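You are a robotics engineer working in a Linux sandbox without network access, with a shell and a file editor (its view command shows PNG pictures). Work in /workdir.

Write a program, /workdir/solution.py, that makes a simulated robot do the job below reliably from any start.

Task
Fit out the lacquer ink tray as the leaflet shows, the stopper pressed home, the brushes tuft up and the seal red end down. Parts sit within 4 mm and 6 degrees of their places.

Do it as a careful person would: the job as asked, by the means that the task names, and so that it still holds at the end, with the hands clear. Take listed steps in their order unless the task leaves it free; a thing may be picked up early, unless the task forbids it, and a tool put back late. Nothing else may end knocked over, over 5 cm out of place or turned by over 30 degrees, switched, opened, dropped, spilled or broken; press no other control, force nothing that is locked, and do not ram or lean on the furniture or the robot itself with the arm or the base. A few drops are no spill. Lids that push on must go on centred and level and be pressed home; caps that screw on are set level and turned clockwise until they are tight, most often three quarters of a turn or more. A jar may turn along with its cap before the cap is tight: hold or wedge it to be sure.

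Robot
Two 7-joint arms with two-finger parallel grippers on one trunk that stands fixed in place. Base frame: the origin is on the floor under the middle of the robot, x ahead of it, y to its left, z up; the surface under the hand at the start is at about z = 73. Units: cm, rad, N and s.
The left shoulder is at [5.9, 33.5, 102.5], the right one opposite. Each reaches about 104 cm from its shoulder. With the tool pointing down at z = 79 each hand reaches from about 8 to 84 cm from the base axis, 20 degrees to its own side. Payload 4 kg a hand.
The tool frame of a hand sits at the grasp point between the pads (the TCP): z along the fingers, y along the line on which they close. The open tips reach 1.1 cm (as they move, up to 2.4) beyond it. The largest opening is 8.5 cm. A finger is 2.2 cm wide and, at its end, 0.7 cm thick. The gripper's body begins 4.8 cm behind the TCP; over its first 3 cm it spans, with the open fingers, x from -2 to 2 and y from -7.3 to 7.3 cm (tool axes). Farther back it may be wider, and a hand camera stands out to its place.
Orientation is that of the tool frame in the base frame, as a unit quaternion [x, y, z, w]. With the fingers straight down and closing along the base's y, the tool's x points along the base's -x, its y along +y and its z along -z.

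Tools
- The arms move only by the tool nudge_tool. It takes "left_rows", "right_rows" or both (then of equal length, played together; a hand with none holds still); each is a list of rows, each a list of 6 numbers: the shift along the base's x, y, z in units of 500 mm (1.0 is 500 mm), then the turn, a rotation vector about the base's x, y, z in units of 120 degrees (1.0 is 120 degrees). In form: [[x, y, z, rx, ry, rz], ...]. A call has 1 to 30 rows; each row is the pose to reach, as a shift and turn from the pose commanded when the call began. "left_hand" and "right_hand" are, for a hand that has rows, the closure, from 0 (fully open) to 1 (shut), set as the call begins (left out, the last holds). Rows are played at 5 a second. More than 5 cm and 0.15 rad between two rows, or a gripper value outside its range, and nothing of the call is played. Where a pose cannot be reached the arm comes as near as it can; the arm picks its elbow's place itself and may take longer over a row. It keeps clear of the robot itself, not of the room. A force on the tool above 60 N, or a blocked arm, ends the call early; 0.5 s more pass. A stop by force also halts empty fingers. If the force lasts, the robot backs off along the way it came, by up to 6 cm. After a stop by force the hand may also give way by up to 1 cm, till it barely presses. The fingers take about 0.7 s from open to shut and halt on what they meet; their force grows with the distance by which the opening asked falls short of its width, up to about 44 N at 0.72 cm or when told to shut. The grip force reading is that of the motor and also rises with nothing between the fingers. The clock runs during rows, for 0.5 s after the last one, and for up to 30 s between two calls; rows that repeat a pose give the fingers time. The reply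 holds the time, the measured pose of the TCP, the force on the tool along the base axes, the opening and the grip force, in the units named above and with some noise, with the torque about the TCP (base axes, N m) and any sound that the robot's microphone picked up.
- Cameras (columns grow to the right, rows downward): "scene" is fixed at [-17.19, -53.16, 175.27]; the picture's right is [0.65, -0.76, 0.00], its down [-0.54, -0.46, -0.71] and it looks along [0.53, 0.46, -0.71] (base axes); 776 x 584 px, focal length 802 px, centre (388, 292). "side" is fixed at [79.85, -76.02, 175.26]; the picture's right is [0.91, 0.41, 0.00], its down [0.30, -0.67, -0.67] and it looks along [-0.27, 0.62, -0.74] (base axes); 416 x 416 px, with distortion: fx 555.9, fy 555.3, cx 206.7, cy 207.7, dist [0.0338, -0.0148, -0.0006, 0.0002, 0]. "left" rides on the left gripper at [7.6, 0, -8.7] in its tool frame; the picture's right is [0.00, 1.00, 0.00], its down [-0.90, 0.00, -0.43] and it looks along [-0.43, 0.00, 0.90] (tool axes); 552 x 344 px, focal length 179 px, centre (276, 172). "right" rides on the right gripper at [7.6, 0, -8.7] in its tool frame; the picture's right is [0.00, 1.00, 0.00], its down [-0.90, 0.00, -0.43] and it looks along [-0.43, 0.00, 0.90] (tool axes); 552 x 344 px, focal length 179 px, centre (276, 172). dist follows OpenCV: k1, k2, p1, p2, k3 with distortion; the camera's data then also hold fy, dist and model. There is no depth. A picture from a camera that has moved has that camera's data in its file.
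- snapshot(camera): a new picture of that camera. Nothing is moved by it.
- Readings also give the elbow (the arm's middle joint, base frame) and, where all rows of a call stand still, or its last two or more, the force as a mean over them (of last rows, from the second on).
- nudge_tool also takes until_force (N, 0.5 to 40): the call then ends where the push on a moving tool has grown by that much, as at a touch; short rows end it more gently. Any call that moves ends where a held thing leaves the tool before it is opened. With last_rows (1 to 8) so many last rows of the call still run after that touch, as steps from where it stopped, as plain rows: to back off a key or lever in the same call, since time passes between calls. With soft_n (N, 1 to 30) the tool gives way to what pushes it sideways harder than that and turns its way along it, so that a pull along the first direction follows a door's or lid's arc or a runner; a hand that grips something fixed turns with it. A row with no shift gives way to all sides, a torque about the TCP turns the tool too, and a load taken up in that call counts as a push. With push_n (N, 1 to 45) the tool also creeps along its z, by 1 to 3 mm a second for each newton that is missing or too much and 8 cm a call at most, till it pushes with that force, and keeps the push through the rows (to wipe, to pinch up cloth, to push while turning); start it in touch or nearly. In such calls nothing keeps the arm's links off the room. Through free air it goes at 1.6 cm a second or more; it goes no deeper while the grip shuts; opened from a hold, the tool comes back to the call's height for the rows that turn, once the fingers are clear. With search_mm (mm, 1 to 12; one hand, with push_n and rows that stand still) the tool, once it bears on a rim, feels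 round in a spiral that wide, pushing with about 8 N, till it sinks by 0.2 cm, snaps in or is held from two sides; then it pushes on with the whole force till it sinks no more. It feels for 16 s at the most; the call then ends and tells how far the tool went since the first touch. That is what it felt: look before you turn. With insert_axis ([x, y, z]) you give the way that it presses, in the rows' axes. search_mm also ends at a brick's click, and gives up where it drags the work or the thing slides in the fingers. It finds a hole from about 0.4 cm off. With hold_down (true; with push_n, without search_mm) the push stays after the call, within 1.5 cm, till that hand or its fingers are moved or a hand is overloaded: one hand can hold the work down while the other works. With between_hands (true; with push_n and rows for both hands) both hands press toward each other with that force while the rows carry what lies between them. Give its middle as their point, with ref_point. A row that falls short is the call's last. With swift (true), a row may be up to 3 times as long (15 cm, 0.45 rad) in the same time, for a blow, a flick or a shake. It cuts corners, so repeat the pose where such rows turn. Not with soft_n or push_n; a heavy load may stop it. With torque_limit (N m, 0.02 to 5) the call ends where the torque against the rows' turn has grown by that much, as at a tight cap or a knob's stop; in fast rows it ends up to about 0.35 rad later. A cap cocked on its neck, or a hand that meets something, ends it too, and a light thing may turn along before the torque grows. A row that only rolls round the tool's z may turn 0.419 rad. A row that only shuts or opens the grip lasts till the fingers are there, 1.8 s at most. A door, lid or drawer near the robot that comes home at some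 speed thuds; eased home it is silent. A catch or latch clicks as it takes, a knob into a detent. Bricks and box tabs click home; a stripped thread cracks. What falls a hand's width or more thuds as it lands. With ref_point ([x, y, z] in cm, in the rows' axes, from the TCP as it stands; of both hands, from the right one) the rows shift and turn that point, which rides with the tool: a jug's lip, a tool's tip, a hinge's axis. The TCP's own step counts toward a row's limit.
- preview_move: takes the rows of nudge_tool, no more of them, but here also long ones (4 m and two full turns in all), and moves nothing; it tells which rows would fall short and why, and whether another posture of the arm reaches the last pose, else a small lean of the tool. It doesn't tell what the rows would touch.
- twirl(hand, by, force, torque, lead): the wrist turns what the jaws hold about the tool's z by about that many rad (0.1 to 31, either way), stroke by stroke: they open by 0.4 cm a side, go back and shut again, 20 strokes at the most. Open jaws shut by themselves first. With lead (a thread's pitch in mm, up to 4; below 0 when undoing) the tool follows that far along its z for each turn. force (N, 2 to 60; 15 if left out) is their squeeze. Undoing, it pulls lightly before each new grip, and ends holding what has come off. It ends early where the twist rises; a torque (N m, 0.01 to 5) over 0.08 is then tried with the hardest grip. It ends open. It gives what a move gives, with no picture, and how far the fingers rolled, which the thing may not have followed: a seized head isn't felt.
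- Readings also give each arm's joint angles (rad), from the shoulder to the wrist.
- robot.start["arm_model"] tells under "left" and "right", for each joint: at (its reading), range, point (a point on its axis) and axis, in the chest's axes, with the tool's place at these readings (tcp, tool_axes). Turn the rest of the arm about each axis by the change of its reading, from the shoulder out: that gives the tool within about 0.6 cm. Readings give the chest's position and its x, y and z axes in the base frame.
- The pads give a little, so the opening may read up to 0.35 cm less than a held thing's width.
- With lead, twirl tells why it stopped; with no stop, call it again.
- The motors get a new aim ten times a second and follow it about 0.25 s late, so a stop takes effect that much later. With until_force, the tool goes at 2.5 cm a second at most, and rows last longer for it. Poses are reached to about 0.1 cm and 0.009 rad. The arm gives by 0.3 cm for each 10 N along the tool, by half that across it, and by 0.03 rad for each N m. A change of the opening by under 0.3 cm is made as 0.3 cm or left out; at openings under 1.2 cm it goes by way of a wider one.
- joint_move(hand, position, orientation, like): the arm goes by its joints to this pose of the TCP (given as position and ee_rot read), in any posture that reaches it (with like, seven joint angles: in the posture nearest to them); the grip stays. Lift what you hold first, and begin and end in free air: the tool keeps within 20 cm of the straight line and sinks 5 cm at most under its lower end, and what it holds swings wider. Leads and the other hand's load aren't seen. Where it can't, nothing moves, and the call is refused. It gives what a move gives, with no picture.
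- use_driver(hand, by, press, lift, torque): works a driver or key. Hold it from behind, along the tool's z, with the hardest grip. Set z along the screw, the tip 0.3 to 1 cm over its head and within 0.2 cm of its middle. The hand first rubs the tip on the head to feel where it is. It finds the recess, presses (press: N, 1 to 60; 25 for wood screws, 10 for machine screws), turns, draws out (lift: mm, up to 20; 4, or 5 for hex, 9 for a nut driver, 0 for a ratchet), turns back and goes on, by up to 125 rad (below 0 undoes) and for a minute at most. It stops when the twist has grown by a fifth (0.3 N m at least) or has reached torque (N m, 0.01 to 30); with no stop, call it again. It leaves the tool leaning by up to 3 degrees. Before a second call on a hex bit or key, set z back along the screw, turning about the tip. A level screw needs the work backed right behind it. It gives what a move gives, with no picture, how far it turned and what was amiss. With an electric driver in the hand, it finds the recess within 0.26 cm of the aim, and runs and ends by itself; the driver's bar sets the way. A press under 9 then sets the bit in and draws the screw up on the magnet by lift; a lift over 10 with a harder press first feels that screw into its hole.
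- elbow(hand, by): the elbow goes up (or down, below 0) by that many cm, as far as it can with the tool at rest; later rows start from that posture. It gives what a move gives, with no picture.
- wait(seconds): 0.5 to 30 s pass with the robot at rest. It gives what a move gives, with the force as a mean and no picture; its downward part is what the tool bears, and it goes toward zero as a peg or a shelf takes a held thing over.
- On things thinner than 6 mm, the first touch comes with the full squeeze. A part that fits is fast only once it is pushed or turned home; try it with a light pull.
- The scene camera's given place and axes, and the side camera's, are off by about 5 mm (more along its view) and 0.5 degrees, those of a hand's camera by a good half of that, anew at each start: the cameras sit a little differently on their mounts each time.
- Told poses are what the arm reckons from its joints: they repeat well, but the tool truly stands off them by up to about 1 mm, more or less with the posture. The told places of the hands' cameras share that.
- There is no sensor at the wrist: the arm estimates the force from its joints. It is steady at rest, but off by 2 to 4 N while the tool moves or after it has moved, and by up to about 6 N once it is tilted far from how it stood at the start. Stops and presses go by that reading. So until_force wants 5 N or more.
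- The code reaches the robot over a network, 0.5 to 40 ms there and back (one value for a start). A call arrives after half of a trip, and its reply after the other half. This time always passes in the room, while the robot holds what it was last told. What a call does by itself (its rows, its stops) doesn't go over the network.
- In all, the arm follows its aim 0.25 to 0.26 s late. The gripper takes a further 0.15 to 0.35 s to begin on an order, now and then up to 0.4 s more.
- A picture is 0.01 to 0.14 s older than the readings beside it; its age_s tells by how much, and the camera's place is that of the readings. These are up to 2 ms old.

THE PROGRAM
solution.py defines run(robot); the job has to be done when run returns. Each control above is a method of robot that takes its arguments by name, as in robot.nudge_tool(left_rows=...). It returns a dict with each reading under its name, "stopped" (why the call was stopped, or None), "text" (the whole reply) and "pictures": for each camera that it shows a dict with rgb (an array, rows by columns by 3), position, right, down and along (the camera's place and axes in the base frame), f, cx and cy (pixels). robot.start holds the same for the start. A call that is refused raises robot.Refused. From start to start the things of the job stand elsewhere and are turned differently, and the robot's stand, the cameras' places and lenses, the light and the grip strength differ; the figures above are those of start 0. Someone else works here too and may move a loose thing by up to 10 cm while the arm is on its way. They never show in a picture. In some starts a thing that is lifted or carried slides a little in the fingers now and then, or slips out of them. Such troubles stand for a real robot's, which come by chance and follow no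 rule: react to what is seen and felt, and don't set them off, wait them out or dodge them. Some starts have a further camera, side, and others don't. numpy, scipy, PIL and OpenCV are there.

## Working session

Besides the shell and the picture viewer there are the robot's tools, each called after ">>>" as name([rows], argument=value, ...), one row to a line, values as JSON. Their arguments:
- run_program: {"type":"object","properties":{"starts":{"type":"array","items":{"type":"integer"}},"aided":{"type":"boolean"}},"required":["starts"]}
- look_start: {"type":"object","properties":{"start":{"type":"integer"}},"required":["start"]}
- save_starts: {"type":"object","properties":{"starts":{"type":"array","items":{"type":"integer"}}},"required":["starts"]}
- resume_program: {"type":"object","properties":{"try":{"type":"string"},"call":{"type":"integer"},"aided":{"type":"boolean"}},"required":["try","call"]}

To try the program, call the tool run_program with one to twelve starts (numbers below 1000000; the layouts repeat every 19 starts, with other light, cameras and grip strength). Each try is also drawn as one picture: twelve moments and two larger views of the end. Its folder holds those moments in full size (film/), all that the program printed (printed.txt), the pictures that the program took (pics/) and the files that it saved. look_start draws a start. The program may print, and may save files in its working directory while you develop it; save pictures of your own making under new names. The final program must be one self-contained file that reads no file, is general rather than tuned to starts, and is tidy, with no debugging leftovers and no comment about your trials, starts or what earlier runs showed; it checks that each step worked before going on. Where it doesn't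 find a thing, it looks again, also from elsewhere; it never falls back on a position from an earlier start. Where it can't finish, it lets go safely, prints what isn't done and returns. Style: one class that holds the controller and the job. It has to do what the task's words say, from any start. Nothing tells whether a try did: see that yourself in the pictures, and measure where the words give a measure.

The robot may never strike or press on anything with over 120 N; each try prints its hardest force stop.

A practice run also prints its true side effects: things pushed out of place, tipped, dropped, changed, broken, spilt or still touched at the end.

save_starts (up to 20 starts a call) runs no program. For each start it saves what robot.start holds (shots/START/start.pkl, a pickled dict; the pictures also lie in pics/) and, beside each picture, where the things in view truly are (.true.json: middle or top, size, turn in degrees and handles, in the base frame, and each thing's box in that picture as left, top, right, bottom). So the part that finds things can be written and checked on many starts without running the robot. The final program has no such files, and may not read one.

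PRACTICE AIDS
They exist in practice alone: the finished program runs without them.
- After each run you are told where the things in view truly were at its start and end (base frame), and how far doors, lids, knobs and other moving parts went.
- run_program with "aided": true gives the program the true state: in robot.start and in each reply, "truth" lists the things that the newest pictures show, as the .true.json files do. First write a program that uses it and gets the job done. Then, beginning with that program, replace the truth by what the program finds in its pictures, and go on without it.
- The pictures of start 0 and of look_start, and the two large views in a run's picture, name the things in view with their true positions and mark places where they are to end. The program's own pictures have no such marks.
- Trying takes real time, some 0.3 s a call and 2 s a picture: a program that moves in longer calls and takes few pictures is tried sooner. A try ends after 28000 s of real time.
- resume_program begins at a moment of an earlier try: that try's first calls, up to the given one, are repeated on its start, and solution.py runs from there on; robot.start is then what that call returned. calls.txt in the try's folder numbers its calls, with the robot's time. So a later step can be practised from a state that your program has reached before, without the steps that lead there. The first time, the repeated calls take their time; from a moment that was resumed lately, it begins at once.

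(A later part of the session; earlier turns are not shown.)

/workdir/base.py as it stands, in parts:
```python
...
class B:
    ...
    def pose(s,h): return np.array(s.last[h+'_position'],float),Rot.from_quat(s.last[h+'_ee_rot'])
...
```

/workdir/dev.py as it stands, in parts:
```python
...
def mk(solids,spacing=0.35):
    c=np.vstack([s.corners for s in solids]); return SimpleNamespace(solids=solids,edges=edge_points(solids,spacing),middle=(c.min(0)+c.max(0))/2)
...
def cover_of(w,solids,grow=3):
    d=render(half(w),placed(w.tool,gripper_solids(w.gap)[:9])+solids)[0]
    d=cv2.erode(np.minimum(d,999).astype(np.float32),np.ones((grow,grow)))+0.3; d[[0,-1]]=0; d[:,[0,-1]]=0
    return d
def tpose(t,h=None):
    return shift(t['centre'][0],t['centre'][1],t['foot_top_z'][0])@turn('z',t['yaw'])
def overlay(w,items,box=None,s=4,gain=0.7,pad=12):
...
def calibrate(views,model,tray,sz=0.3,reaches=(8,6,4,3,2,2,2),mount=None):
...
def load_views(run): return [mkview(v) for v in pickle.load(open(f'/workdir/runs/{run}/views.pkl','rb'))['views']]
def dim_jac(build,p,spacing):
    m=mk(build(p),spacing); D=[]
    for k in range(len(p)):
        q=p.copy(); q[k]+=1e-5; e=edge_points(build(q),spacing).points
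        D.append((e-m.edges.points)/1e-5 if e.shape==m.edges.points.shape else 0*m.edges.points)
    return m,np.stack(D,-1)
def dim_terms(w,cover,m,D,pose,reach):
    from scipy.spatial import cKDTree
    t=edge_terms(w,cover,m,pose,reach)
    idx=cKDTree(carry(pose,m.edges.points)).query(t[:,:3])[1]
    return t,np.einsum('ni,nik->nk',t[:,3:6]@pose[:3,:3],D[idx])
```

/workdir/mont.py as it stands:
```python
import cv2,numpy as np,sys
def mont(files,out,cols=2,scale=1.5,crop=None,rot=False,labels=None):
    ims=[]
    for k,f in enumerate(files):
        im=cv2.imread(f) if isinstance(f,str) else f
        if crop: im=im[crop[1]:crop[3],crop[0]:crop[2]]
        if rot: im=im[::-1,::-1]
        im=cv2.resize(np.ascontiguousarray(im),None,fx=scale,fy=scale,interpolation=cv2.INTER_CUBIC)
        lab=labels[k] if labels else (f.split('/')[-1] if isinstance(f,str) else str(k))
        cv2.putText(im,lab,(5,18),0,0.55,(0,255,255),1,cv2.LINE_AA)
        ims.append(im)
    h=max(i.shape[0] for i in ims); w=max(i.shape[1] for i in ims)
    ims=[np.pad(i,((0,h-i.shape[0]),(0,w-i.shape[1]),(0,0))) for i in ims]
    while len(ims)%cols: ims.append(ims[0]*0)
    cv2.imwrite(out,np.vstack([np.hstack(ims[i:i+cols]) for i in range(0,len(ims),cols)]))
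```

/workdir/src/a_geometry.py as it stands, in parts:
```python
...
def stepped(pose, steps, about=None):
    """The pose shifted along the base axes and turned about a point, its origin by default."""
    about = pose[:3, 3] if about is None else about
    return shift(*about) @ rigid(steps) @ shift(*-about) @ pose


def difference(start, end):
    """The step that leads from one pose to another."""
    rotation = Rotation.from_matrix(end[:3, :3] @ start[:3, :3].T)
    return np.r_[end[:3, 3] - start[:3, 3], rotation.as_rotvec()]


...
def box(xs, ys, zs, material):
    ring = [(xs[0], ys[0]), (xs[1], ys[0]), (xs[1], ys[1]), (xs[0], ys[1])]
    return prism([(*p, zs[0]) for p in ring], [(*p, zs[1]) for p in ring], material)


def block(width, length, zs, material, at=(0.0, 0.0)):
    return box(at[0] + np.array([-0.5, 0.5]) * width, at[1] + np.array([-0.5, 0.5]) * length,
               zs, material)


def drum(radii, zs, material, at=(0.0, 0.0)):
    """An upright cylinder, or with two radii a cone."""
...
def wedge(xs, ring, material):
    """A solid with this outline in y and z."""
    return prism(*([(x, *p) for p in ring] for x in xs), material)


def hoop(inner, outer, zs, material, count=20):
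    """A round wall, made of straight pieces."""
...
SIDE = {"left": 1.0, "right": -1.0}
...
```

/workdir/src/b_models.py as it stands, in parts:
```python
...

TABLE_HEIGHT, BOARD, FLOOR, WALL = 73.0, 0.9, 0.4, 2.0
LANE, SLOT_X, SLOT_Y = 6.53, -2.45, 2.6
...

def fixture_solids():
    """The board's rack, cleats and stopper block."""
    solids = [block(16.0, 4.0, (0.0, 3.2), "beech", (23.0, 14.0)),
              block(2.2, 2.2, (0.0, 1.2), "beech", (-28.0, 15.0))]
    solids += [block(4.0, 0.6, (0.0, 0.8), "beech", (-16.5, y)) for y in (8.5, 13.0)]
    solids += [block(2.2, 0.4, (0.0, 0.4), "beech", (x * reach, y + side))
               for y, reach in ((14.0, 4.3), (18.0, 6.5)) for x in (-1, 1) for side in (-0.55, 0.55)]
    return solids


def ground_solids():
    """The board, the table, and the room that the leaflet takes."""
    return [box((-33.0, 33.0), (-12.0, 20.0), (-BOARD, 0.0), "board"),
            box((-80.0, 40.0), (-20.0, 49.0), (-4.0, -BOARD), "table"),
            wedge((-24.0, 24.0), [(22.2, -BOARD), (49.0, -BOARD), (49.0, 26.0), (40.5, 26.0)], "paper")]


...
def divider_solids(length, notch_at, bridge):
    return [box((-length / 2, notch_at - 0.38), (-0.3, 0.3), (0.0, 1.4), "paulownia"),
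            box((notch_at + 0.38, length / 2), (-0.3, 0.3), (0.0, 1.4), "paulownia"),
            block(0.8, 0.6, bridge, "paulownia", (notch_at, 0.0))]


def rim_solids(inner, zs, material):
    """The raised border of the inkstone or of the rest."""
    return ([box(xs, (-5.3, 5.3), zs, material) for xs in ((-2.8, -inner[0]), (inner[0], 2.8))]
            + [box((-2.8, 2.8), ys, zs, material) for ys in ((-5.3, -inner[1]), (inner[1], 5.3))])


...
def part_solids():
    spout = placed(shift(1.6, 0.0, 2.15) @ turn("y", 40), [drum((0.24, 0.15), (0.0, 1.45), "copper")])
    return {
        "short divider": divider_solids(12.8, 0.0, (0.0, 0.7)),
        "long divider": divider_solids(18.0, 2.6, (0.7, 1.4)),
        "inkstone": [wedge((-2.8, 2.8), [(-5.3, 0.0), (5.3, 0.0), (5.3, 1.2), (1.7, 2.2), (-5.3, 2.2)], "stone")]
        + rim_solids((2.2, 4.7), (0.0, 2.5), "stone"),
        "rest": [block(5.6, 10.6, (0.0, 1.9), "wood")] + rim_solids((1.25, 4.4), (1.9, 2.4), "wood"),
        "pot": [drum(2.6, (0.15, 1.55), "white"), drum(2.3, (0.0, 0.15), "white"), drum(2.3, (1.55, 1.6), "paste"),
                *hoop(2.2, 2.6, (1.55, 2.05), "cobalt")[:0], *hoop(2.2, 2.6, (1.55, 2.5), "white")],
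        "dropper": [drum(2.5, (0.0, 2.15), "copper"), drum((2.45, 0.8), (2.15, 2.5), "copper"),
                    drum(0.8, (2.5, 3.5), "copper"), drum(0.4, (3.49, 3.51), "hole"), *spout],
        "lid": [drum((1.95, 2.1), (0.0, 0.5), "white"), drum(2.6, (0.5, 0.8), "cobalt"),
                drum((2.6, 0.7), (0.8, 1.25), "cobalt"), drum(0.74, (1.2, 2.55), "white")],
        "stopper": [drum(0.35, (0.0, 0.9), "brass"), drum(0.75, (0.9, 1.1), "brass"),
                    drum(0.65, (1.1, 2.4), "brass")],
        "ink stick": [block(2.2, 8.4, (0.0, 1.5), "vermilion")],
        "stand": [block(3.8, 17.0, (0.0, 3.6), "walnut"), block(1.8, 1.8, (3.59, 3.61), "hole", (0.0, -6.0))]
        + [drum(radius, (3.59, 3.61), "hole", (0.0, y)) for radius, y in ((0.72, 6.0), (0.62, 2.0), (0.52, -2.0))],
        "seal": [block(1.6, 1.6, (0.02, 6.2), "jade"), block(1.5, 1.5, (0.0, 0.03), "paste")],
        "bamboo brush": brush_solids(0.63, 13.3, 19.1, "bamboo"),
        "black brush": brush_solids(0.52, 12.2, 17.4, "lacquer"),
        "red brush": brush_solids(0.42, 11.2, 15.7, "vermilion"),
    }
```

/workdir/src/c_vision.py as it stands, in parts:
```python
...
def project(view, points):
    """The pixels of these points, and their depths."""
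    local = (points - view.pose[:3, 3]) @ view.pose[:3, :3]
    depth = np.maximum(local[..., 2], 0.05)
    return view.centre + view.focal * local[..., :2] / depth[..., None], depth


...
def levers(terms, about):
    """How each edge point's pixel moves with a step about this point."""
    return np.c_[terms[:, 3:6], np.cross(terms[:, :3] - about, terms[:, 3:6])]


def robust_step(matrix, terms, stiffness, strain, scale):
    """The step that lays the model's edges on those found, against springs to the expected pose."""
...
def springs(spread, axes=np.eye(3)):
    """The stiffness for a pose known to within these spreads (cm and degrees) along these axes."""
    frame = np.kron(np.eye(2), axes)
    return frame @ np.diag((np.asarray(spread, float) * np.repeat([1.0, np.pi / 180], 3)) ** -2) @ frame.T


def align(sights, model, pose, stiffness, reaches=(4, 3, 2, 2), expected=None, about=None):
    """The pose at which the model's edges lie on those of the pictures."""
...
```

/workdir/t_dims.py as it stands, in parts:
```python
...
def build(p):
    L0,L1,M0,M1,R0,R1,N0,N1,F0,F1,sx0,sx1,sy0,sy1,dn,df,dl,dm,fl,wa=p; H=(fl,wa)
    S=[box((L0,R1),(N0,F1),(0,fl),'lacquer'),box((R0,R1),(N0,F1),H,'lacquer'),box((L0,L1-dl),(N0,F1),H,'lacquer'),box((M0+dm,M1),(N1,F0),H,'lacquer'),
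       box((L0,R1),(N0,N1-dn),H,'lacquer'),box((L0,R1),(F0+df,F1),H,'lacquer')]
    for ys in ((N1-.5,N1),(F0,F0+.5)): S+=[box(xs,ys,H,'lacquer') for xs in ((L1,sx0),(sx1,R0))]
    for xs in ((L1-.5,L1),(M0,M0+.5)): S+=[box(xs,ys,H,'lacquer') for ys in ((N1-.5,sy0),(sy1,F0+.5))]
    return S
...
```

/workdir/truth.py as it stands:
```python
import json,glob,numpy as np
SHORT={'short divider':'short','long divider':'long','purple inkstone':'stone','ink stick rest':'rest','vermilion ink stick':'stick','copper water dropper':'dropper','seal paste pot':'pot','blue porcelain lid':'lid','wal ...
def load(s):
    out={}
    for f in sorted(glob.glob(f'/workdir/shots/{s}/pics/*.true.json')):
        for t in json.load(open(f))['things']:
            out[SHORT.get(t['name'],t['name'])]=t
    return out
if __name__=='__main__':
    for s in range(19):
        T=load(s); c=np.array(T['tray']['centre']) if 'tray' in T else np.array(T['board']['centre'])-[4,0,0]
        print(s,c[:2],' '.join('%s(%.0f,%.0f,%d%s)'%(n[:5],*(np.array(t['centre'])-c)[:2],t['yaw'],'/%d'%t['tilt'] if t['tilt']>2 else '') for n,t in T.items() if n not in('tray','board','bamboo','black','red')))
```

```bash
cd /workdir; for d in runs/008_*; do echo $d; grep -h "^RES" $d/log.txt | cut -c5-190; done; grep -h -A1 "^move" runs/008_start6/log.txt | grep -v "^move\|^RES\|^--" | head -4 | cut -c1-400
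```

```text
runs/008_start1
wiggle short off (0, 0, 0) first 0.03
wiggle short off (0, 0.12, 0) first 0.04
wiggle short off (0.15, -0.1, 0.4) first 1.33 then [ 0.09 -0.16  1.18 -0.64  0.16  0.  ] in 4.5 s F [-1.8, 2.8, 4.3] None truth [2.6 2.2 1.5] 1
wiggle short off (0, 0, -0.8) first 0.02
wiggle short off (0, 0, 0) first 0.00
final short [2.6 2.3 0.3] -90.0 0 tray [0.1 0.  0. ]
wiggle long off (0, 0, 0) first 0.61 then [ 0.06 -0.05  0.62  0.34 -0.23  0.11] in 4.5 s F [-1.1, -0.3, 5.8] None
wiggle long off (0, 0.12, 0) first 1.37 then [-0.03  0.03  0.72 -0.23  0.11 -0.11] in 4.5 s F [-0.3, -0.4, 4.4] None truth [0.  2.4 1.1] 2
wiggle long off (0.15, -0.1, 0.4) first 1.29 then [-0.12 -0.01  0.66  0.34 -0.34 -0.23] in 4.5 s F [0.0, 2.5, 6.3] None truth [-0.1  2.4  1.1] 2
wiggle long off (0, 0, -0.8) first 1.41 then [-0.08  0.06  0.6  -0.11  0.34  0.34] in 4.5 s F [-3.3, 1.7, 5.9] None
wiggle long off (0, 0, 0) first 1.25 then [-0.1  -0.03  0.47  0.    0.11  0.34] in 4.5 s F [-3.8, 2.1, 5.7] None
final long [-0.1  2.4  0.8] -180.0 3 tray [-0.1  0.   0. ]
wiggle stone off (0, 0, 0) first 0.14
wiggle stone off (0, 0.12, 0) first 0.12
wiggle stone off (0.15, -0.1, 0.4) first 0.14
wiggle stone off (0, 0, -0.8) first 0.11
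wiggle stone off (0, 0, 0) first 0.14
final stone [-3.3 -0.8  0.8] -90.0 0 tray [-0.1  0.   0. ]
runs/008_start11
wiggle short off (0, 0, 0) first -0.02
wiggle short off (0, 0.12, 0) first -0.03
wiggle short off (0.15, -0.1, 0.4) first 1.10 then [ 0.12 -0.34  0.66 -0.32  0.   -0.4 ] in 4.5 s F [-1.3, -0.8, 6.5] None truth [2.7 2.  1. ] 6
wiggle short off (0, 0, -0.8) first 0.16
wiggle short off (0, 0, 0) first 1.30 then [ 0.09  0.02 -0.07 -0.24  0.08  0.16] in 4.6 s F [0.1, 2.1, 4.5] None
final short [2.6 2.4 0.3] -90.0 0 tray [0.1 0.1 0. ]
wiggle long off (0, 0, 0) first 1.02 then [ 0.01 -0.02  0.39 -0.11 -0.34  0.23] in 4.5 s F [0.4, 0.4, 6.0] None
wiggle long off (0, 0.12, 0) first 1.16 then [-0.04  0.22  0.41  0.23  0.23 -0.23] in 4.5 s F [-0.5, 1.2, 5.0] None truth [0.  2.6 1. ] 0
wiggle long off (0.15, -0.1, 0.4) first 1.11 then [-0.13 -0.27  1.12 -0.34 -0.34 -0.46] in 4.6 s F [-0.8, -0.4, 8.0] None truth [0.  2.  1.7] 0
wiggle long off (0, 0, -0.8) first 0.95 then [-0.02  0.13  0.54  0.    1.03  0.68] in 4.5 s F [-0.5, 0.6, 5.5] None
wiggle long off (0, 0, 0) first 1.29 then [-0.04  0.04  0.82  0.34 -0.23  0.34] in 4.5 s F [0.7, 1.8, 5.4] None
final long [0.  2.4 1.1] -179.0 4 tray [0.  0.1 0. ]
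wiggle stone off (0, 0, 0) first 2.10 then [ 0.07 -0.11  0.1  -0.23 -1.03 -0.34] in 4.6 s F [1.2, -2.1, 0.4] None
wiggle stone off (0, 0.12, 0) first 0.19
wiggle stone off (0.15, -0.1, 0.4) first 0.16
wiggle stone off (0, 0, -0.8) first 0.13
wiggle stone off (0, 0, 0) first 0.13
final stone [-3.3 -0.9  0.8] -90.0 0 tray [-0.2  0.   0. ]
runs/008_start14
wiggle short off (0, 0, 0) first -0.03
wiggle short off (0, 0.12, 0) first -0.03
wiggle short off (0.15, -0.1, 0.4) first 1.37 then [ 0.09 -0.11 -0.03 -0.32  0.   -0.16] in 4.5 s F [-0.1, 0.6, 7.9] None truth [2.6 2.3 0.3] 0
wiggle short off (0, 0, -0.8) first -0.02
wiggle short off (0, 0, 0) first -0.02
final short [2.5 2.4 0.3] -90.0 0 tray [ 0.  -0.1  0. ]
wiggle long off (0, 0, 0) first 0.72 then [ 0.03 -0.06  0.69 -0.34 -0.57  0.11] in 4.5 s F [0.8, 1.9, 5.6] None
wiggle long off (0, 0.12, 0) first 0.69 then [ 0.02  0.06  0.67  0.   -0.23 -0.46] in 4.5 s F [1.5, 0.8, 6.8] None truth [0.  2.5 1. ] 0
wiggle long off (0.15, -0.1, 0.4) first 1.43 then [-0.14  0.1   1.17  0.11  0.57 -0.23] in 4.5 s F [1.3, 0.6, 4.9] None truth [-0.2  2.5  1.5] 1
wiggle long off (0, 0, -0.8) first 1.41 then [ 0.   -0.18  1.4  -0.11 -0.34  0.68] in 4.5 s F [-1.8, 2.3, 4.0] None
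wiggle long off (0, 0, 0) first 0.84 then [-0.05  0.1   0.78  0.11 -0.23 -0.34] in 4.5 s F [-3.4, 4.0, 6.3] None
final long [-0.1  2.5  0.8] 180.0 3 tray [-0.1  0.1  0. ]
wiggle stone off (0, 0, 0) first 0.81 then [-0.06 -0.04  0.11  0.23  0.23  0.46] in 4.5 s F [0.8, 0.4, 3.1] None
wiggle stone off (0, 0.12, 0) first 0.12
wiggle stone off (0.15, -0.1, 0.4) first 0.12
wiggle stone off (0, 0, -0.8) first 0.12
wiggle stone off (0, 0, 0) first 0.11
final stone [-3.1 -0.9  0.8] -90.0 0 tray [-0.1 -0.1  0. ]
runs/008_start25
search short off (0, 0, 0) first -0.05
search short off (0, 0.12, 0) first -0.04
search short off (0.15, -0.1, 0.4) first 1.45 then [-0.1  -0.14  0.75 -1.29 -0.16  0.32] in 4.5 s F [-0.5, -0.1, 0.7] stopped in row 2 (left hand): it sank and bears again, or is truth [
search short off (0, 0, -0.8) first 0.80 then [-0.25  0.18  0.04  1.37 -0.24  0.16] in 6.6 s F [0.6, 0.3, 2.3] stopped in row 2 (left hand): it sank and bears again, or is
search short off (0, 0, 0) first 1.34 then [-0.16  0.56  0.44 -1.05  0.08  0.  ] in 7.9 s F [-1.0, -0.6, 0.7] stopped in row 2 (left hand): it sank and bears again, or is
final short [2.3 2.8 0.3] -90.0 0 tray [-0.2  0.4  0. ]
search long off (0, 0, 0) first 1.36 then [ 0.05 -0.44  1.31 -0.11 -0.46 -0.91] in 17.1 s F [0.7, 0.3, 6.2] None
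search long off (0, 0.12, 0) first 1.34 then [-0.13 -0.29  1.29  0.   -0.23 -0.11] in 17.1 s F [1.9, 1.1, 6.7] None truth [0.  2.1 1.6] 2
search long off (0.15, -0.1, 0.4) first 1.30 then [-0.36 -0.48  1.25  0.11 -0.23 -0.34] in 17.1 s F [1.5, 2.8, 6.1] None truth [-0.3  1.9  1.6] 3
search long off (0, 0, -0.8) first 1.32 then [ 0.06 -0.06  1.26  0.11  0.34  0.91] in 17.1 s F [-1.2, 2.6, 6.8] None
search long off (0, 0, 0) first 1.30 then [ 0.17  0.09  1.3  -0.34  0.57  0.46] in 17.1 s F [-4.9, -0.3, 10.3] None
final long [0.2 2.5 1.5] -179.0 8 tray [-0.9  0.9  0. ]
search stone off (0, 0, 0) first 1.35 then [ 0.34 -0.23  1.16  0.68 -0.8  -1.6 ] in 17.1 s F [-0.5, 2.1, 2.7] None
search stone off (0, 0.12, 0) first 1.29 then [-0.17  0.06  1.16 -0.57 -0.23 -3.08] in 17.1 s F [0.3, 0.2, 4.6] None truth [-3.5 -0.8  2.5] 3
search stone off (0.15, -0.1, 0.4) first 1.28 then [0.18 0.07 1.18 0.   0.46 0.11] in 17.1 s F [-2.6, 2.1, 5.6] None truth [-3.2 -0.8  2.5] 3
search stone off (0, 0, -0.8) first 1.19 then [ 0.07 -0.32  1.15 -0.34  0.   -0.91] in 17.1 s F [2.1, -0.1, 4.5] None
search stone off (0, 0, 0) first 1.19 then [-0.12 -0.28  1.17  0.46  0.    0.11] in 17.1 s F [2.3, 1.1, 4.1] None
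final stone [-3.6 -0.8  2.5] -90.0 13 tray [-0.8  0.9  0. ]
runs/008_start30
wiggle short off (0, 0, 0) first -0.02
wiggle short off (0, 0.12, 0) first -0.04
wiggle short off (0.15, -0.1, 0.4) first 1.25 then [ 0.16 -0.26  0.63 -0.56  0.08 -0.64] in 4.5 s F [-3.2, 2.1, 7.1] None truth [2.6 2.1 1. ] 6
wiggle short off (0, 0, -0.8) first 0.64 then [-0.07  0.07  0.6   0.08 -0.08  0.81] in 4.5 s F [-1.3, 0.7, 6.9] None
wiggle short off (0, 0, 0) first 1.75 then [ 0.05 -0.1   0.79 -0.4  -0.24  0.32] in 4.5 s F [-0.2, 0.3, 4.5] None
final short [2.5 2.2 1. ] -90.0 6 tray [-0.1  0.2  0. ]
wiggle long off (0, 0, 0) first 1.85 then [ 0.05  0.02  1.77  0.11 -1.03  0.11] in 4.6 s F [-2.7, 1.2, 5.6] None
wiggle long off (0, 0.12, 0) first 1.85 then [ 0.    0.14  1.74  0.   -0.11 -0.34] in 4.6 s F [-1.5, 0.4, 6.1] None truth [-0.2  2.5  2.3] 1
wiggle long off (0.15, -0.1, 0.4) first 1.78 then [-0.13 -0.13  1.72  0.11 -0.11 -0.34] in 4.5 s F [-0.9, 0.8, 7.1] None truth [-0.4  2.3  2.3] 1
wiggle long off (0, 0, -0.8) first 1.77 then [ 0.02  0.    1.7  -0.11  0.11  0.8 ] in 4.5 s F [0.9, 2.3, 7.3] None
wiggle long off (0, 0, 0) first 1.72 then [-0.03  0.02  1.65 -0.11  0.23  0.23] in 4.6 s F [-0.8, 0.5, 4.3] None
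final long [-0.2  2.6  1.9] -179.0 11 tray [-0.1  0.1  0. ]
wiggle stone off (0, 0, 0) first 2.21 then [-0.15  0.19  2.08  0.    0.34 -0.34] in 4.6 s F [-0.6, 2.8, -0.5] None
wiggle stone off (0, 0.12, 0) first 2.21 then [-0.01  0.13  2.06  0.34  0.    0.23] in 4.6 s F [0.8, 3.6, 2.9] None truth [-3.1 -0.7  3.2] 3
wiggle stone off (0.15, -0.1, 0.4) first 1.96 then [-0.06 -0.2   1.9  -0.46 -0.23 -0.34] in 4.6 s F [-1.0, 1.7, 0.8] None truth [-3.1 -1.   3.1] 10
wiggle stone off (0, 0, -0.8) first 2.03 then [-0.03  0.03  1.94  0.11  0.23  0.68] in 4.5 s F [-0.4, 1.2, 1.1] None
wiggle stone off (0, 0, 0) first 1.95 then [-0.04  0.02  1.92  0.   -0.11  0.23] in 4.5 s F [-1.4, 2.5, 4.3] None
final stone [-2.8  0.2  0.8] -91.0 0 tray [-0.1  0.   0. ]
runs/008_start6
search short off (0, 0, 0) first -0.02
search short off (0, 0.12, 0) first -0.04
search short off (0.15, -0.1, 0.4) first 1.34 then [-0.21 -0.14 -0.06 -0.16 -0.48 -0.08] in 7.8 s F [2.0, 0.6, 2.4] stopped in row 2 (left hand): it sank and bears again, or is truth [2.
search short off (0, 0, -0.8) first 1.31 then [-0.07 -0.02  0.66 -1.69 -0.24  1.13] in 4.7 s F [0.6, -1.4, 1.9] stopped in row 2 (left hand): it sank and bears again, or is
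search short off (0, 0, 0) first 1.32 then [-0.28 -0.03 -0.07  0.32 -0.    0.  ] in 4.7 s F [2.8, 0.6, 3.2] stopped in row 2 (left hand): it sank and bears again, or is
final short [2.2 2.4 0.3] -90.0 0 tray [-0.3  0.   0. ]
search long off (0, 0, 0) first -0.35
search long off (0, 0.12, 0) first -0.32
search long off (0.15, -0.1, 0.4) first -0.33
search long off (0, 0, -0.8) first -0.38
search long off (0, 0, 0) first -0.33
final long [18.  -0.1 -0.3] -90.0 0 tray [-0.3  0.   0. ]
search stone off (0, 0, 0) first 1.35 then [-0.12 -0.09  0.65 -0.11 -2.85  0.34] in 3.2 s F [1.2, -1.3, -0.9] stopped in row 2 (left hand): it sank and bears again, or is
search stone off (0, 0.12, 0) first 0.83 then [-0.38 -0.21  0.15  0.57  2.51  0.23] in 6.6 s F [2.0, 0.7, 0.9] stopped in row 2 (left hand): it sank and bears again, or is truth [-3.7 -1
search stone off (0.15, -0.1, 0.4) first 0.60
search stone off (0, 0, -0.8) first 0.72 then [-0.14  0.57 -0.09 -0.57  2.62  1.71] in 7.8 s F [2.2, -0.1, -1.1] stopped in row 2 (left hand): it sank and bears again, or is
search stone off (0, 0, 0) first 0.57
final stone [-3.2 -0.9  1.5] -90.0 8 tray [-0.3 -0.1  0. ]
0]]
0]]
0]]
0]]
```

```bash
cd /workdir && for d in runs/008_*; do ls -l --time-style=full-iso $d/log.txt | cut -c42-; done; grep -A8 "RES final short" runs/008_start6/log.txt | cut -c1-330; grep -h "stopped" runs/008_start6/log.txt | grep -v "as much as was asked" | cut -c1-500 | sort | uniq | head -5;  cat runs/008_start1/log.txt | head -12 | cut -c1-130
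```

```text
 08:09:09.496688919 +0000 runs/008_start1/log.txt
 08:10:45.136959727 +0000 runs/008_start11/log.txt
 08:09:44.908690214 +0000 runs/008_start14/log.txt
 08:28:01.012730275 +0000 runs/008_start25/log.txt
 08:13:04.592697512 +0000 runs/008_start30/log.txt
 08:10:21.628691556 +0000 runs/008_start6/log.txt
RES final short [2.2 2.4 0.3] -90.0 0 tray [-0.3  0.   0. ]
move left t 50.0 [69.    2.   82.91] err [ 0.01  0.   -0.03] [0. 0. 0.] F [1.0, -0.6, 3.0] gap 2.39 0.1 None
move left t 51.4 [69.    2.   76.91] err [0.02 0.03 0.02] [-0. -3.  0.] F [0.3, 0.0, -0.6] gap 2.39 0.1 None
move left t 53.1 [69.    2.   76.91] err [0.04 0.03 0.  ] [-0. -3.  0.] F [-0.2, 0.4, 0.8] gap 0.6 25.3 None
move left t 54.3 [69.    2.   80.91] err [0.02 0.04 0.03] [-0. -3.  0.] F [1.0, -0.5, 0.9] gap 0.0 22.0 stopped in row 3 (left hand): the held thing left the tool; the commanded pose is now the measured one
move left t 57.8 [51.    4.4  79.91] err [0.04 0.01 0.03] [4. 0. 2.] F [0.8, -1.0, 3.1] gap 0.0 22.3 None
move left t 59.5 [51.    4.4  77.21] err [ 0.05  0.   -0.05] [4. 0. 2.] F [0.0, 0.5, 2.7] gap 0.0 21.9 None
RES search long off (0, 0, 0) first -0.35
move left t 60.6 [51.    4.4  79.61] err [-0.01  0.02  0.02] [4. 0. 2.] F [1.5, 1.0, 1.6] gap 0.0 21.7 None
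RES search short off (0, 0, -0.8) first 1.31 then [-0.07 -0.02  0.66 -1.69 -0.24  1.13] in 4.7 s F [0.6, -1.4, 1.9] stopped in row 2 (left hand): it sank and bears again, or is
RES search short off (0, 0, 0) first 1.32 then [-0.28 -0.03 -0.07  0.32 -0.    0.  ] in 4.7 s F [2.8, 0.6, 3.2] stopped in row 2 (left hand): it sank and bears again, or is
RES search short off (0.15, -0.1, 0.4) first 1.34 then [-0.21 -0.14 -0.06 -0.16 -0.48 -0.08] in 7.8 s F [2.0, 0.6, 2.4] stopped in row 2 (left hand): it sank and bears again, or is truth [2.3 2.3 0.3] 0
RES search stone off (0, 0, -0.8) first 0.72 then [-0.14  0.57 -0.09 -0.57  2.62  1.71] in 7.8 s F [2.2, -0.1, -1.1] stopped in row 2 (left hand): it sank and bears again, or is
RES search stone off (0, 0, 0) first 1.35 then [-0.12 -0.09  0.65 -0.11 -2.85  0.34] in 3.2 s F [1.2, -1.3, -0.9] stopped in row 2 (left hand): it sank and bears again, or is
MODE wiggle [46.   2.  74.9]
move left t 5.7 [60.    2.   82.91] err [ 0.01 -0.05 -0.04] [ 1. -1. -3.] F [-0.9, 0.8, 0.9] gap 2.41 0.1 None
move left t 7.0 [60.    2.   76.91] err [ 0.01  0.   -0.08] [ 3. -0. -3.] F [-0.9, 0.4, 0.1] gap 2.41 0.0 None
move left t 8.8 [60.    2.   76.91] err [0.01 0.   0.05] [ 3. -0. -3.] F [-1.3, 0.2, 0.2] gap 0.59 37.0 None
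move left t 9.9 [60.    2.   80.91] err [-0.01 -0.02  0.  ] [ 3. -0. -3.] F [-0.1, 0.2, -0.5] gap 0.59 37.4 None
move left t 11.4 [48.5   4.4  79.91] err [-0.01  0.05  0.02] [ 3. -0. -3.] F [-0.8, 0.7, 0.2] gap 0.59 37.3 None
move left t 13.4 [48.5   4.4  77.21] err [ 0.01 -0.04  0.33] [ 3. -0. -3.] F [-0.5, 0.5, 2.3] gap 0.59 36.5 stopped in row 6 (left
RES wiggle short off (0, 0, 0) first 0.03
move left t 14.5 [48.51  4.36 79.94] err [-0.01  0.03  0.04] [0. 0. 0.] F [-0.2, 0.6, -0.9] gap 0.59 36.3 None
move left t 15.4 [48.38  4.4  79.91] err [-0.03  0.03 -0.04] [ 3. -0. -3.] F [0.6, 0.5, -0.8] gap 0.59 37.0 None
move left t 17.5 [48.38  4.4  77.21] err [0.01 0.05 0.34] [ 3. -0. -3.] F [0.5, 1.0, 1.3] gap 0.59 36.9 stopped in row 6 (left han
RES wiggle short off (0, 0.12, 0) first 0.04
```

```bash
cd /workdir && python3 - <<'EOF'
s=open('src/b_models.py').read()
a=s.index('TABLE_HEIGHT,'); b=s.index('def fixture_solids')
s=s[:a]+'''TABLE_HEIGHT, BOARD, FLOOR, WALL = 73.0, 0.9, 0.6, 2.0
SLOT_X, SLOT_Y = -2.4, 2.5
RACK_HOLES = {"bamboo brush": (17.0, 14.0), "black brush": (23.0, 14.0), "red brush": (29.0, 14.0)}
STAND_HOLES = {"bamboo brush": 6.0, "black brush": 2.0, "red brush": -2.0, "seal": -6.0}


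def tray_solids():
    """The floor, the walls, and the linings that have the slots for the dividers."""
    height, slot = (FLOOR, WALL - 0.05), 0.35
    solids = [box((-9.3, 9.3), (-9.5, 9.5), (0.0, FLOOR), "lacquer"),
              box((-8.6, 8.6), (-8.8, 8.8), (0.1, FLOOR + 0.002), "red lacquer")]
    solids += [box(xs, (-9.5, 9.5), height, "lacquer") for xs in ((-9.3, -8.9), (8.5, 9.3))]
    solids += [box((-9.3, 9.3), ys, height, "lacquer") for ys in ((-9.5, -9.1), (9.1, 9.5))]
    solids.append(box((4.1, 4.5), (-8.7, 8.7), height, "lacquer"))
    for ys in ((-9.2, -8.7), (8.7, 9.2)):
        solids += [box(xs, ys, height, "lacquer") for xs in ((-8.5, SLOT_X - slot), (SLOT_X + slot, 8.5))]
    for xs in ((-9.0, -8.5), (3.7, 4.2)):
        solids += [box(xs, ys, height, "lacquer") for ys in ((-9.2, SLOT_Y - slot), (SLOT_Y + slot, 9.2))]
    return solids


'''+s[b:]
s=s.replace('''*hoop(2.2, 2.6, (1.55, 2.05), "cobalt")[:0], ''','').replace("divider_solids(18.0, 2.6,","divider_solids(18.0, 2.5,")
open('src/b_models.py','w').write(s)
EOF
cat > t_ov.py <<'EOF'
from dev import *
P={k:mk(v,0.25) for k,v in part_solids().items()}; TR=mk(tray_solids(),0.4); FX=mk(fixture_solids()+ground_solids(),0.3)
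V=load_views('007_start18'); V6=load_views('006_start1')
T0=tpose(V[2].truth['tray'])
for h in SIDE:
    tray,mount,T=calibrate([w for w in V if w.hand==h and w.tag=='cal'],TR,T0,sz=0.01)
    for w in V:
        if w.hand==h: w.pose=w.told@mount
def fit(w,n,p=None):
    p=tpose(w.truth[n]) if p is None else p
    return align([(w,cover_of(w,[]))],P[n],p,springs([.4,.4,.05,.3,.3,3]),(6,4,3,2,2))
tag=lambda V,t,k=0:[w for w in V if w.tag==t][k]
ims=[]
for w,n in ((tag(V,'stand',0),'stand'),(tag(V,'stand',2),'stand'),(tag(V,'stone',2),'inkstone'),(tag(V6,'rest_pre'),'rest'),(tag(V6,'pot_pre'),'pot'),(tag(V,'stand',1),'pot'),(tag(V6,'lid_pre'),'lid'),(tag(V,'dropper_pre'),'dropper')):
    ims.append(overlay(w,[(P[n],fit(w,n))],s=470,gain=0.55,pad=5))
mont(ims,'v/a.png',4,1)
EOF
python3 t_ov.py
```

```text
(no output)
```

View /workdir/v/a.png

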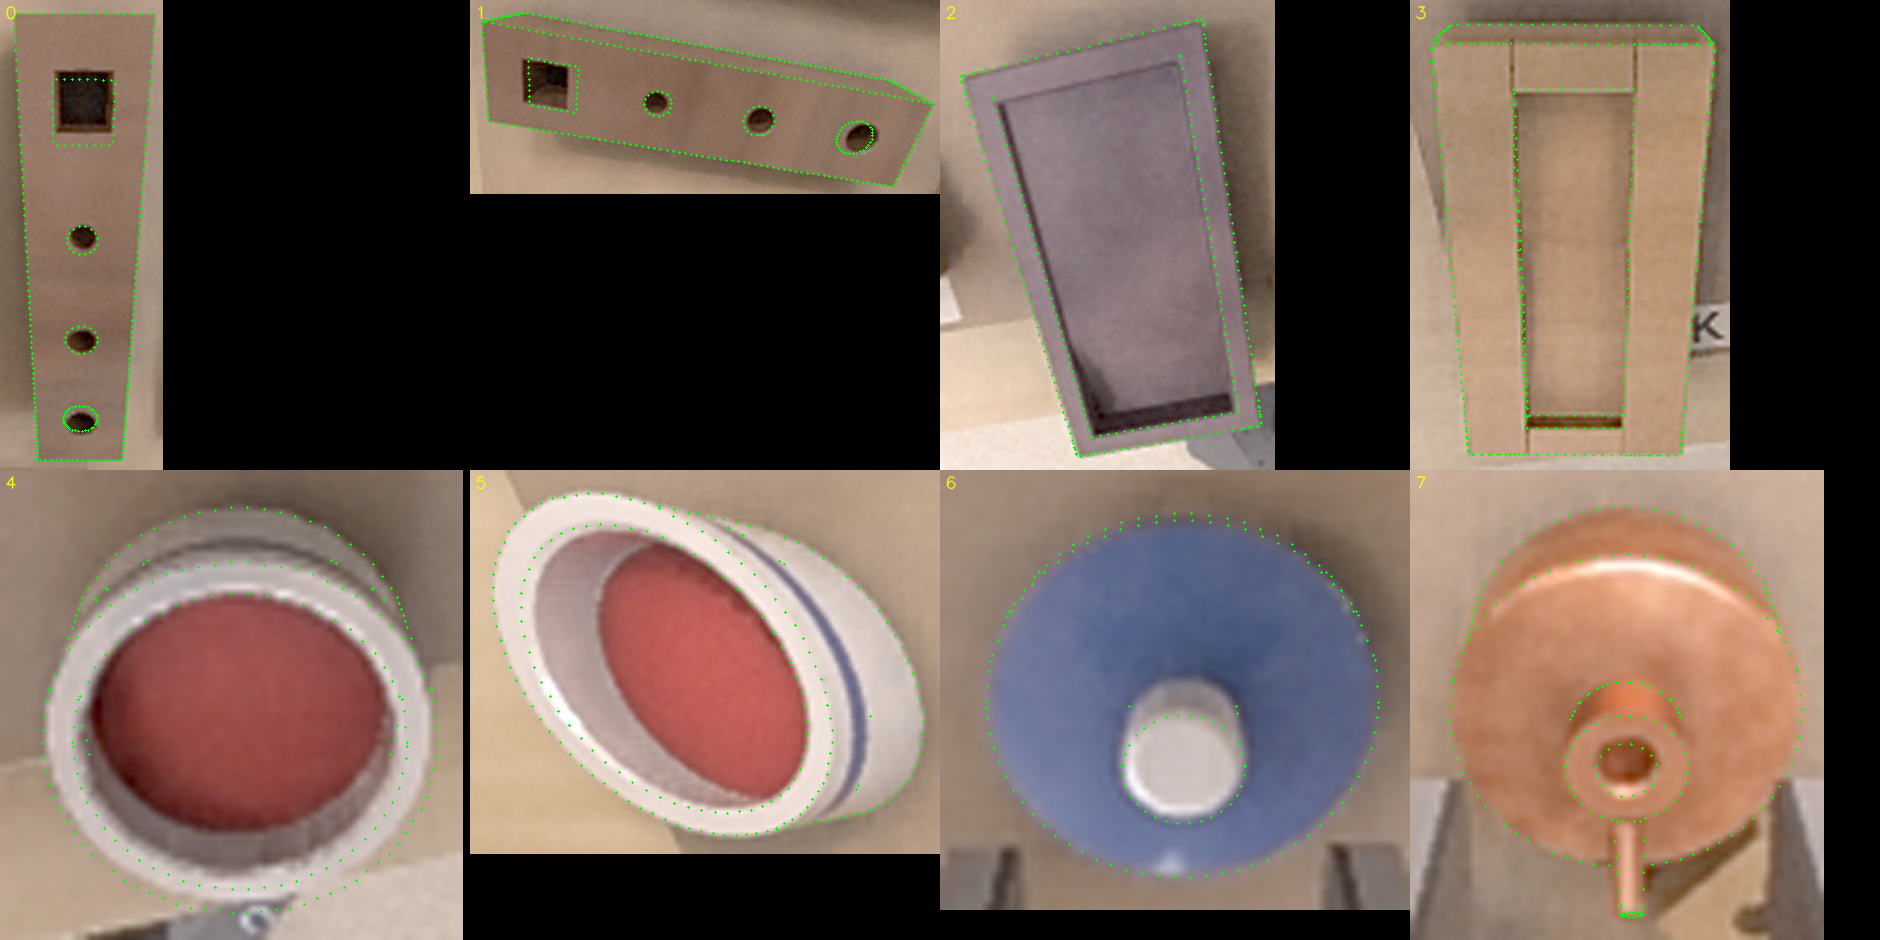

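```bash
cd /workdir && cat >> dev.py <<'EOF'
def dims_fit(build,p,items,spacing=0.2,reaches=(4,3,3,2,2,2,2),sp=0.3,spread=[.3,.3,.06,.4,.4,2],extra=None):
    p=np.array(p,float)+1e-4*np.arange(len(p)); p0=p.copy(); n=len(p)
    m=mk(build(p),spacing); C=[cover_of(w,extra(w) if extra else []) for w,_ in items]
    poses=[align([(w,c)],m,T,springs(spread),(6,4,3)) for (w,T),c in zip(items,C)]
    for reach in reaches:
        m,D=dim_jac(build,p,spacing); M=[];TT=[]
        for k,((w,T0),c,T) in enumerate(zip(items,C,poses)):
            t,J=dim_terms(w,c,m,D,T,reach)
            A=np.zeros((len(t),n+6*len(items))); A[:,:n]=J; A[:,n+6*k:n+6*k+6]=levers(t,T[:3,3]); M.append(A);TT.append(t)
        K=np.diag(np.r_[np.full(n,sp**-2),np.tile(np.diag(springs(spread)),len(items))]); TT=np.vstack(TT)
        st=robust_step(np.vstack(M),TT,K,np.r_[p-p0,np.concatenate([difference(i[1],T) for i,T in zip(items,poses)])],reach/2)
        p=p+st[:n]; poses=[stepped(T,st[n+6*k:n+6*k+6]) for k,T in enumerate(poses)]
    return p,poses,np.median(abs(TT[:,6]))
def calibrated(run):
    V=load_views(run); TR=mk(tray_solids(),0.4)
    for h in SIDE:
        W=[w for w in V if w.hand==h and w.tag=='cal' and 'tray' in w.truth]
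        if not W: continue
        T0=tpose(W[0].truth['tray']); tray,mount,T=calibrate(W,TR,T0,sz=0.01)
        for w in V:
            if w.hand==h: w.pose=w.told@mount
    return V
EOF
cat > t_dims2.py <<'EOF'
from dev import *
V=calibrated('007_start18'); V6=load_views('006_start1')
V5=[w for s in (0,1,2,6,8,9) for w in calibrated(f'005_start{s}')]
def near(n,Vs,dmax):
    out=[]
    for w in Vs:
        t=w.truth.get(n)
        if t and t['tilt']<1 and 73.8<t['foot_top_z'][0]<74:
            px,d=project(w,np.array(t['centre']))
            if np.linalg.norm(t['centre']-w.pose[:3,3])<dmax and 60<px[0]<490 and 25<px[1]<200: out.append((w,tpose(t)))
    return out
A=V+V6+V5
def stand(p): return [block(p[0],p[1],(0,3.6),'walnut'),block(p[2],p[2],(3.59,3.61),'hole',(0,p[3]))]+[drum(p[4+k],(3.59,3.61),'hole',(0,p[7+k])) for k in range(3)]
I=near('stand',A,21); p,_,e=dims_fit(stand,[3.8,17,1.7,-6.3,.6,.52,.45,6,2,-2],I); print('stand',len(I),p.round(3).tolist(),e)
def pot(p): return [drum(p[0],(0.15,p[2]),'white'),drum(p[1],(p[2]-.1,p[2]+.003),'paste'),*hoop(p[1],p[0],(p[2],p[3]),'white')]
I=near('pot',A,24); p,_,e=dims_fit(pot,[2.6,2.12,1.5,2.5],I); print('pot',len(I),p.round(3).tolist(),e)
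def stone(p): return [wedge((-2.8,2.8),[(-5.3,0),(5.3,0),(5.3,p[2]),(p[1],p[2]),(p[3],p[4]),(-5.3,p[4])],'stone')]+rim_solids((p[0],p[1]),(0,2.5),'stone')
def stone(p): return [wedge((-p[0],p[0]),[(-p[1],0),(p[1],0),(p[1],p[2]),(p[3],p[4]),(-p[1],p[4])],'stone')]+rim_solids((p[0],p[1]),(0,2.5),'stone')
I=near('inkstone',A,21); p,_,e=dims_fit(stone,[2.2,4.7,1.4,1.7,2.2],I); print('stone',len(I),p.round(3).tolist(),e)
def rest(p): return [block(5.6,10.6,(0,p[2]),'wood')]+rim_solids((p[0],p[1]),(p[2],2.4),'wood')
I=near('rest',A,25); p,_,e=dims_fit(rest,[1.25,4.4,1.9],I); print('rest',len(I),p.round(3).tolist(),e)
def lid(p): return [drum(p[0],(p[1],p[2]),'cobalt'),drum((p[0],p[3]),(p[2],p[4]),'cobalt'),drum(p[3],(p[4],p[5]),'white')]
I=near('lid',A,24); p,_,e=dims_fit(lid,[2.6,.5,.8,.74,1.25,2.55],I,sp=.1); print('lid',len(I),p.round(3).tolist(),e)
def fx(p):
    S=[block(p[0],p[1],(0,p[2]),'beech',(23.,14.)),block(p[3],p[3],(0,p[4]),'beech',(p[5],p[6]))]
    S+=[block(p[7],p[8],(0,p[9]),'beech',(p[10],y)) for y in (p[11],p[12])]
    S+=[block(p[13],p[14],(0,p[15]),'beech',(x*r,y+s*p[18])) for y,r in ((14.,p[16]),(18.,p[17])) for x in (-1,1) for s in (-1,)]
    return S+[box((-33,33),(-12,20),(-.9,0),'board')]
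I=[(w,tpose(w.truth['tray'])) for w in A if 'tray' in w.truth and w.tag in('survey','cal','stopper_pre','stick_pre','short_pre')][::2]
p,poses,e=dims_fit(fx,[16,4,3.2,2.2,1.2,-28,15,4,.6,.8,-16.5,8.5,13,2.2,.4,.4,4.3,6.5,.55],I,spacing=.4,spread=[.1,.1,.05,.3,.3,.2],reaches=(5,5,4,3,3,2,2,2),sp=1); print('fx',len(I),p.round(2).tolist(),e)
m=mk(fx(p)+ground_solids()[1:],0.3); W=[w for w in V5 if w.tag=='survey']
ims=[overlay(w,[(m,tpose(w.truth['tray']))],box=(0,0,552,300),s=1.7,gain=.6) for w in (W[10],W[13],W[25],W[36])]
mont(ims,'v/a.png',2,1)
EOF
python3 t_dims2.py
```

```text
stand 6 [3.748, 16.754, 1.623, -6.21, 0.603, 0.516, 0.409, 6.197, 2.068, -2.093] 0.18889367580413818
pot 5 [2.591, 2.098, 1.346, 2.372] 0.2787386253476143
stone 9 [2.143, 4.649, 1.181, 2.288, 2.755] 0.29937903583049774
rest 7 [1.249, 4.369, 1.967] 0.1845424771308899
lid 3 [2.588, 0.537, 0.772, 0.73, 1.375, 2.402] 0.2538212686777115
fx 50 [17.02, 3.06, 3.21, 1.44, 1.2, -27.6, 14.91, 4.02, 0.76, 0.47, -17.17, 8.46, 13.51, 2.41, -0.0, 0.05, 4.55, 7.13, 0.44] 0.32631729543209076Traceback (most recent call last):
  File "/workdir/t_dims2.py", line 32, in <module>
    ims=[overlay(w,[(m,tpose(w.truth['tray']))],box=(0,0,552,300),s=1.7,gain=.6) for w in (W[10],W[13],W[25],W[36])]
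                             ~~~~~~~^^^^^^^^
KeyError: 'tray'
```

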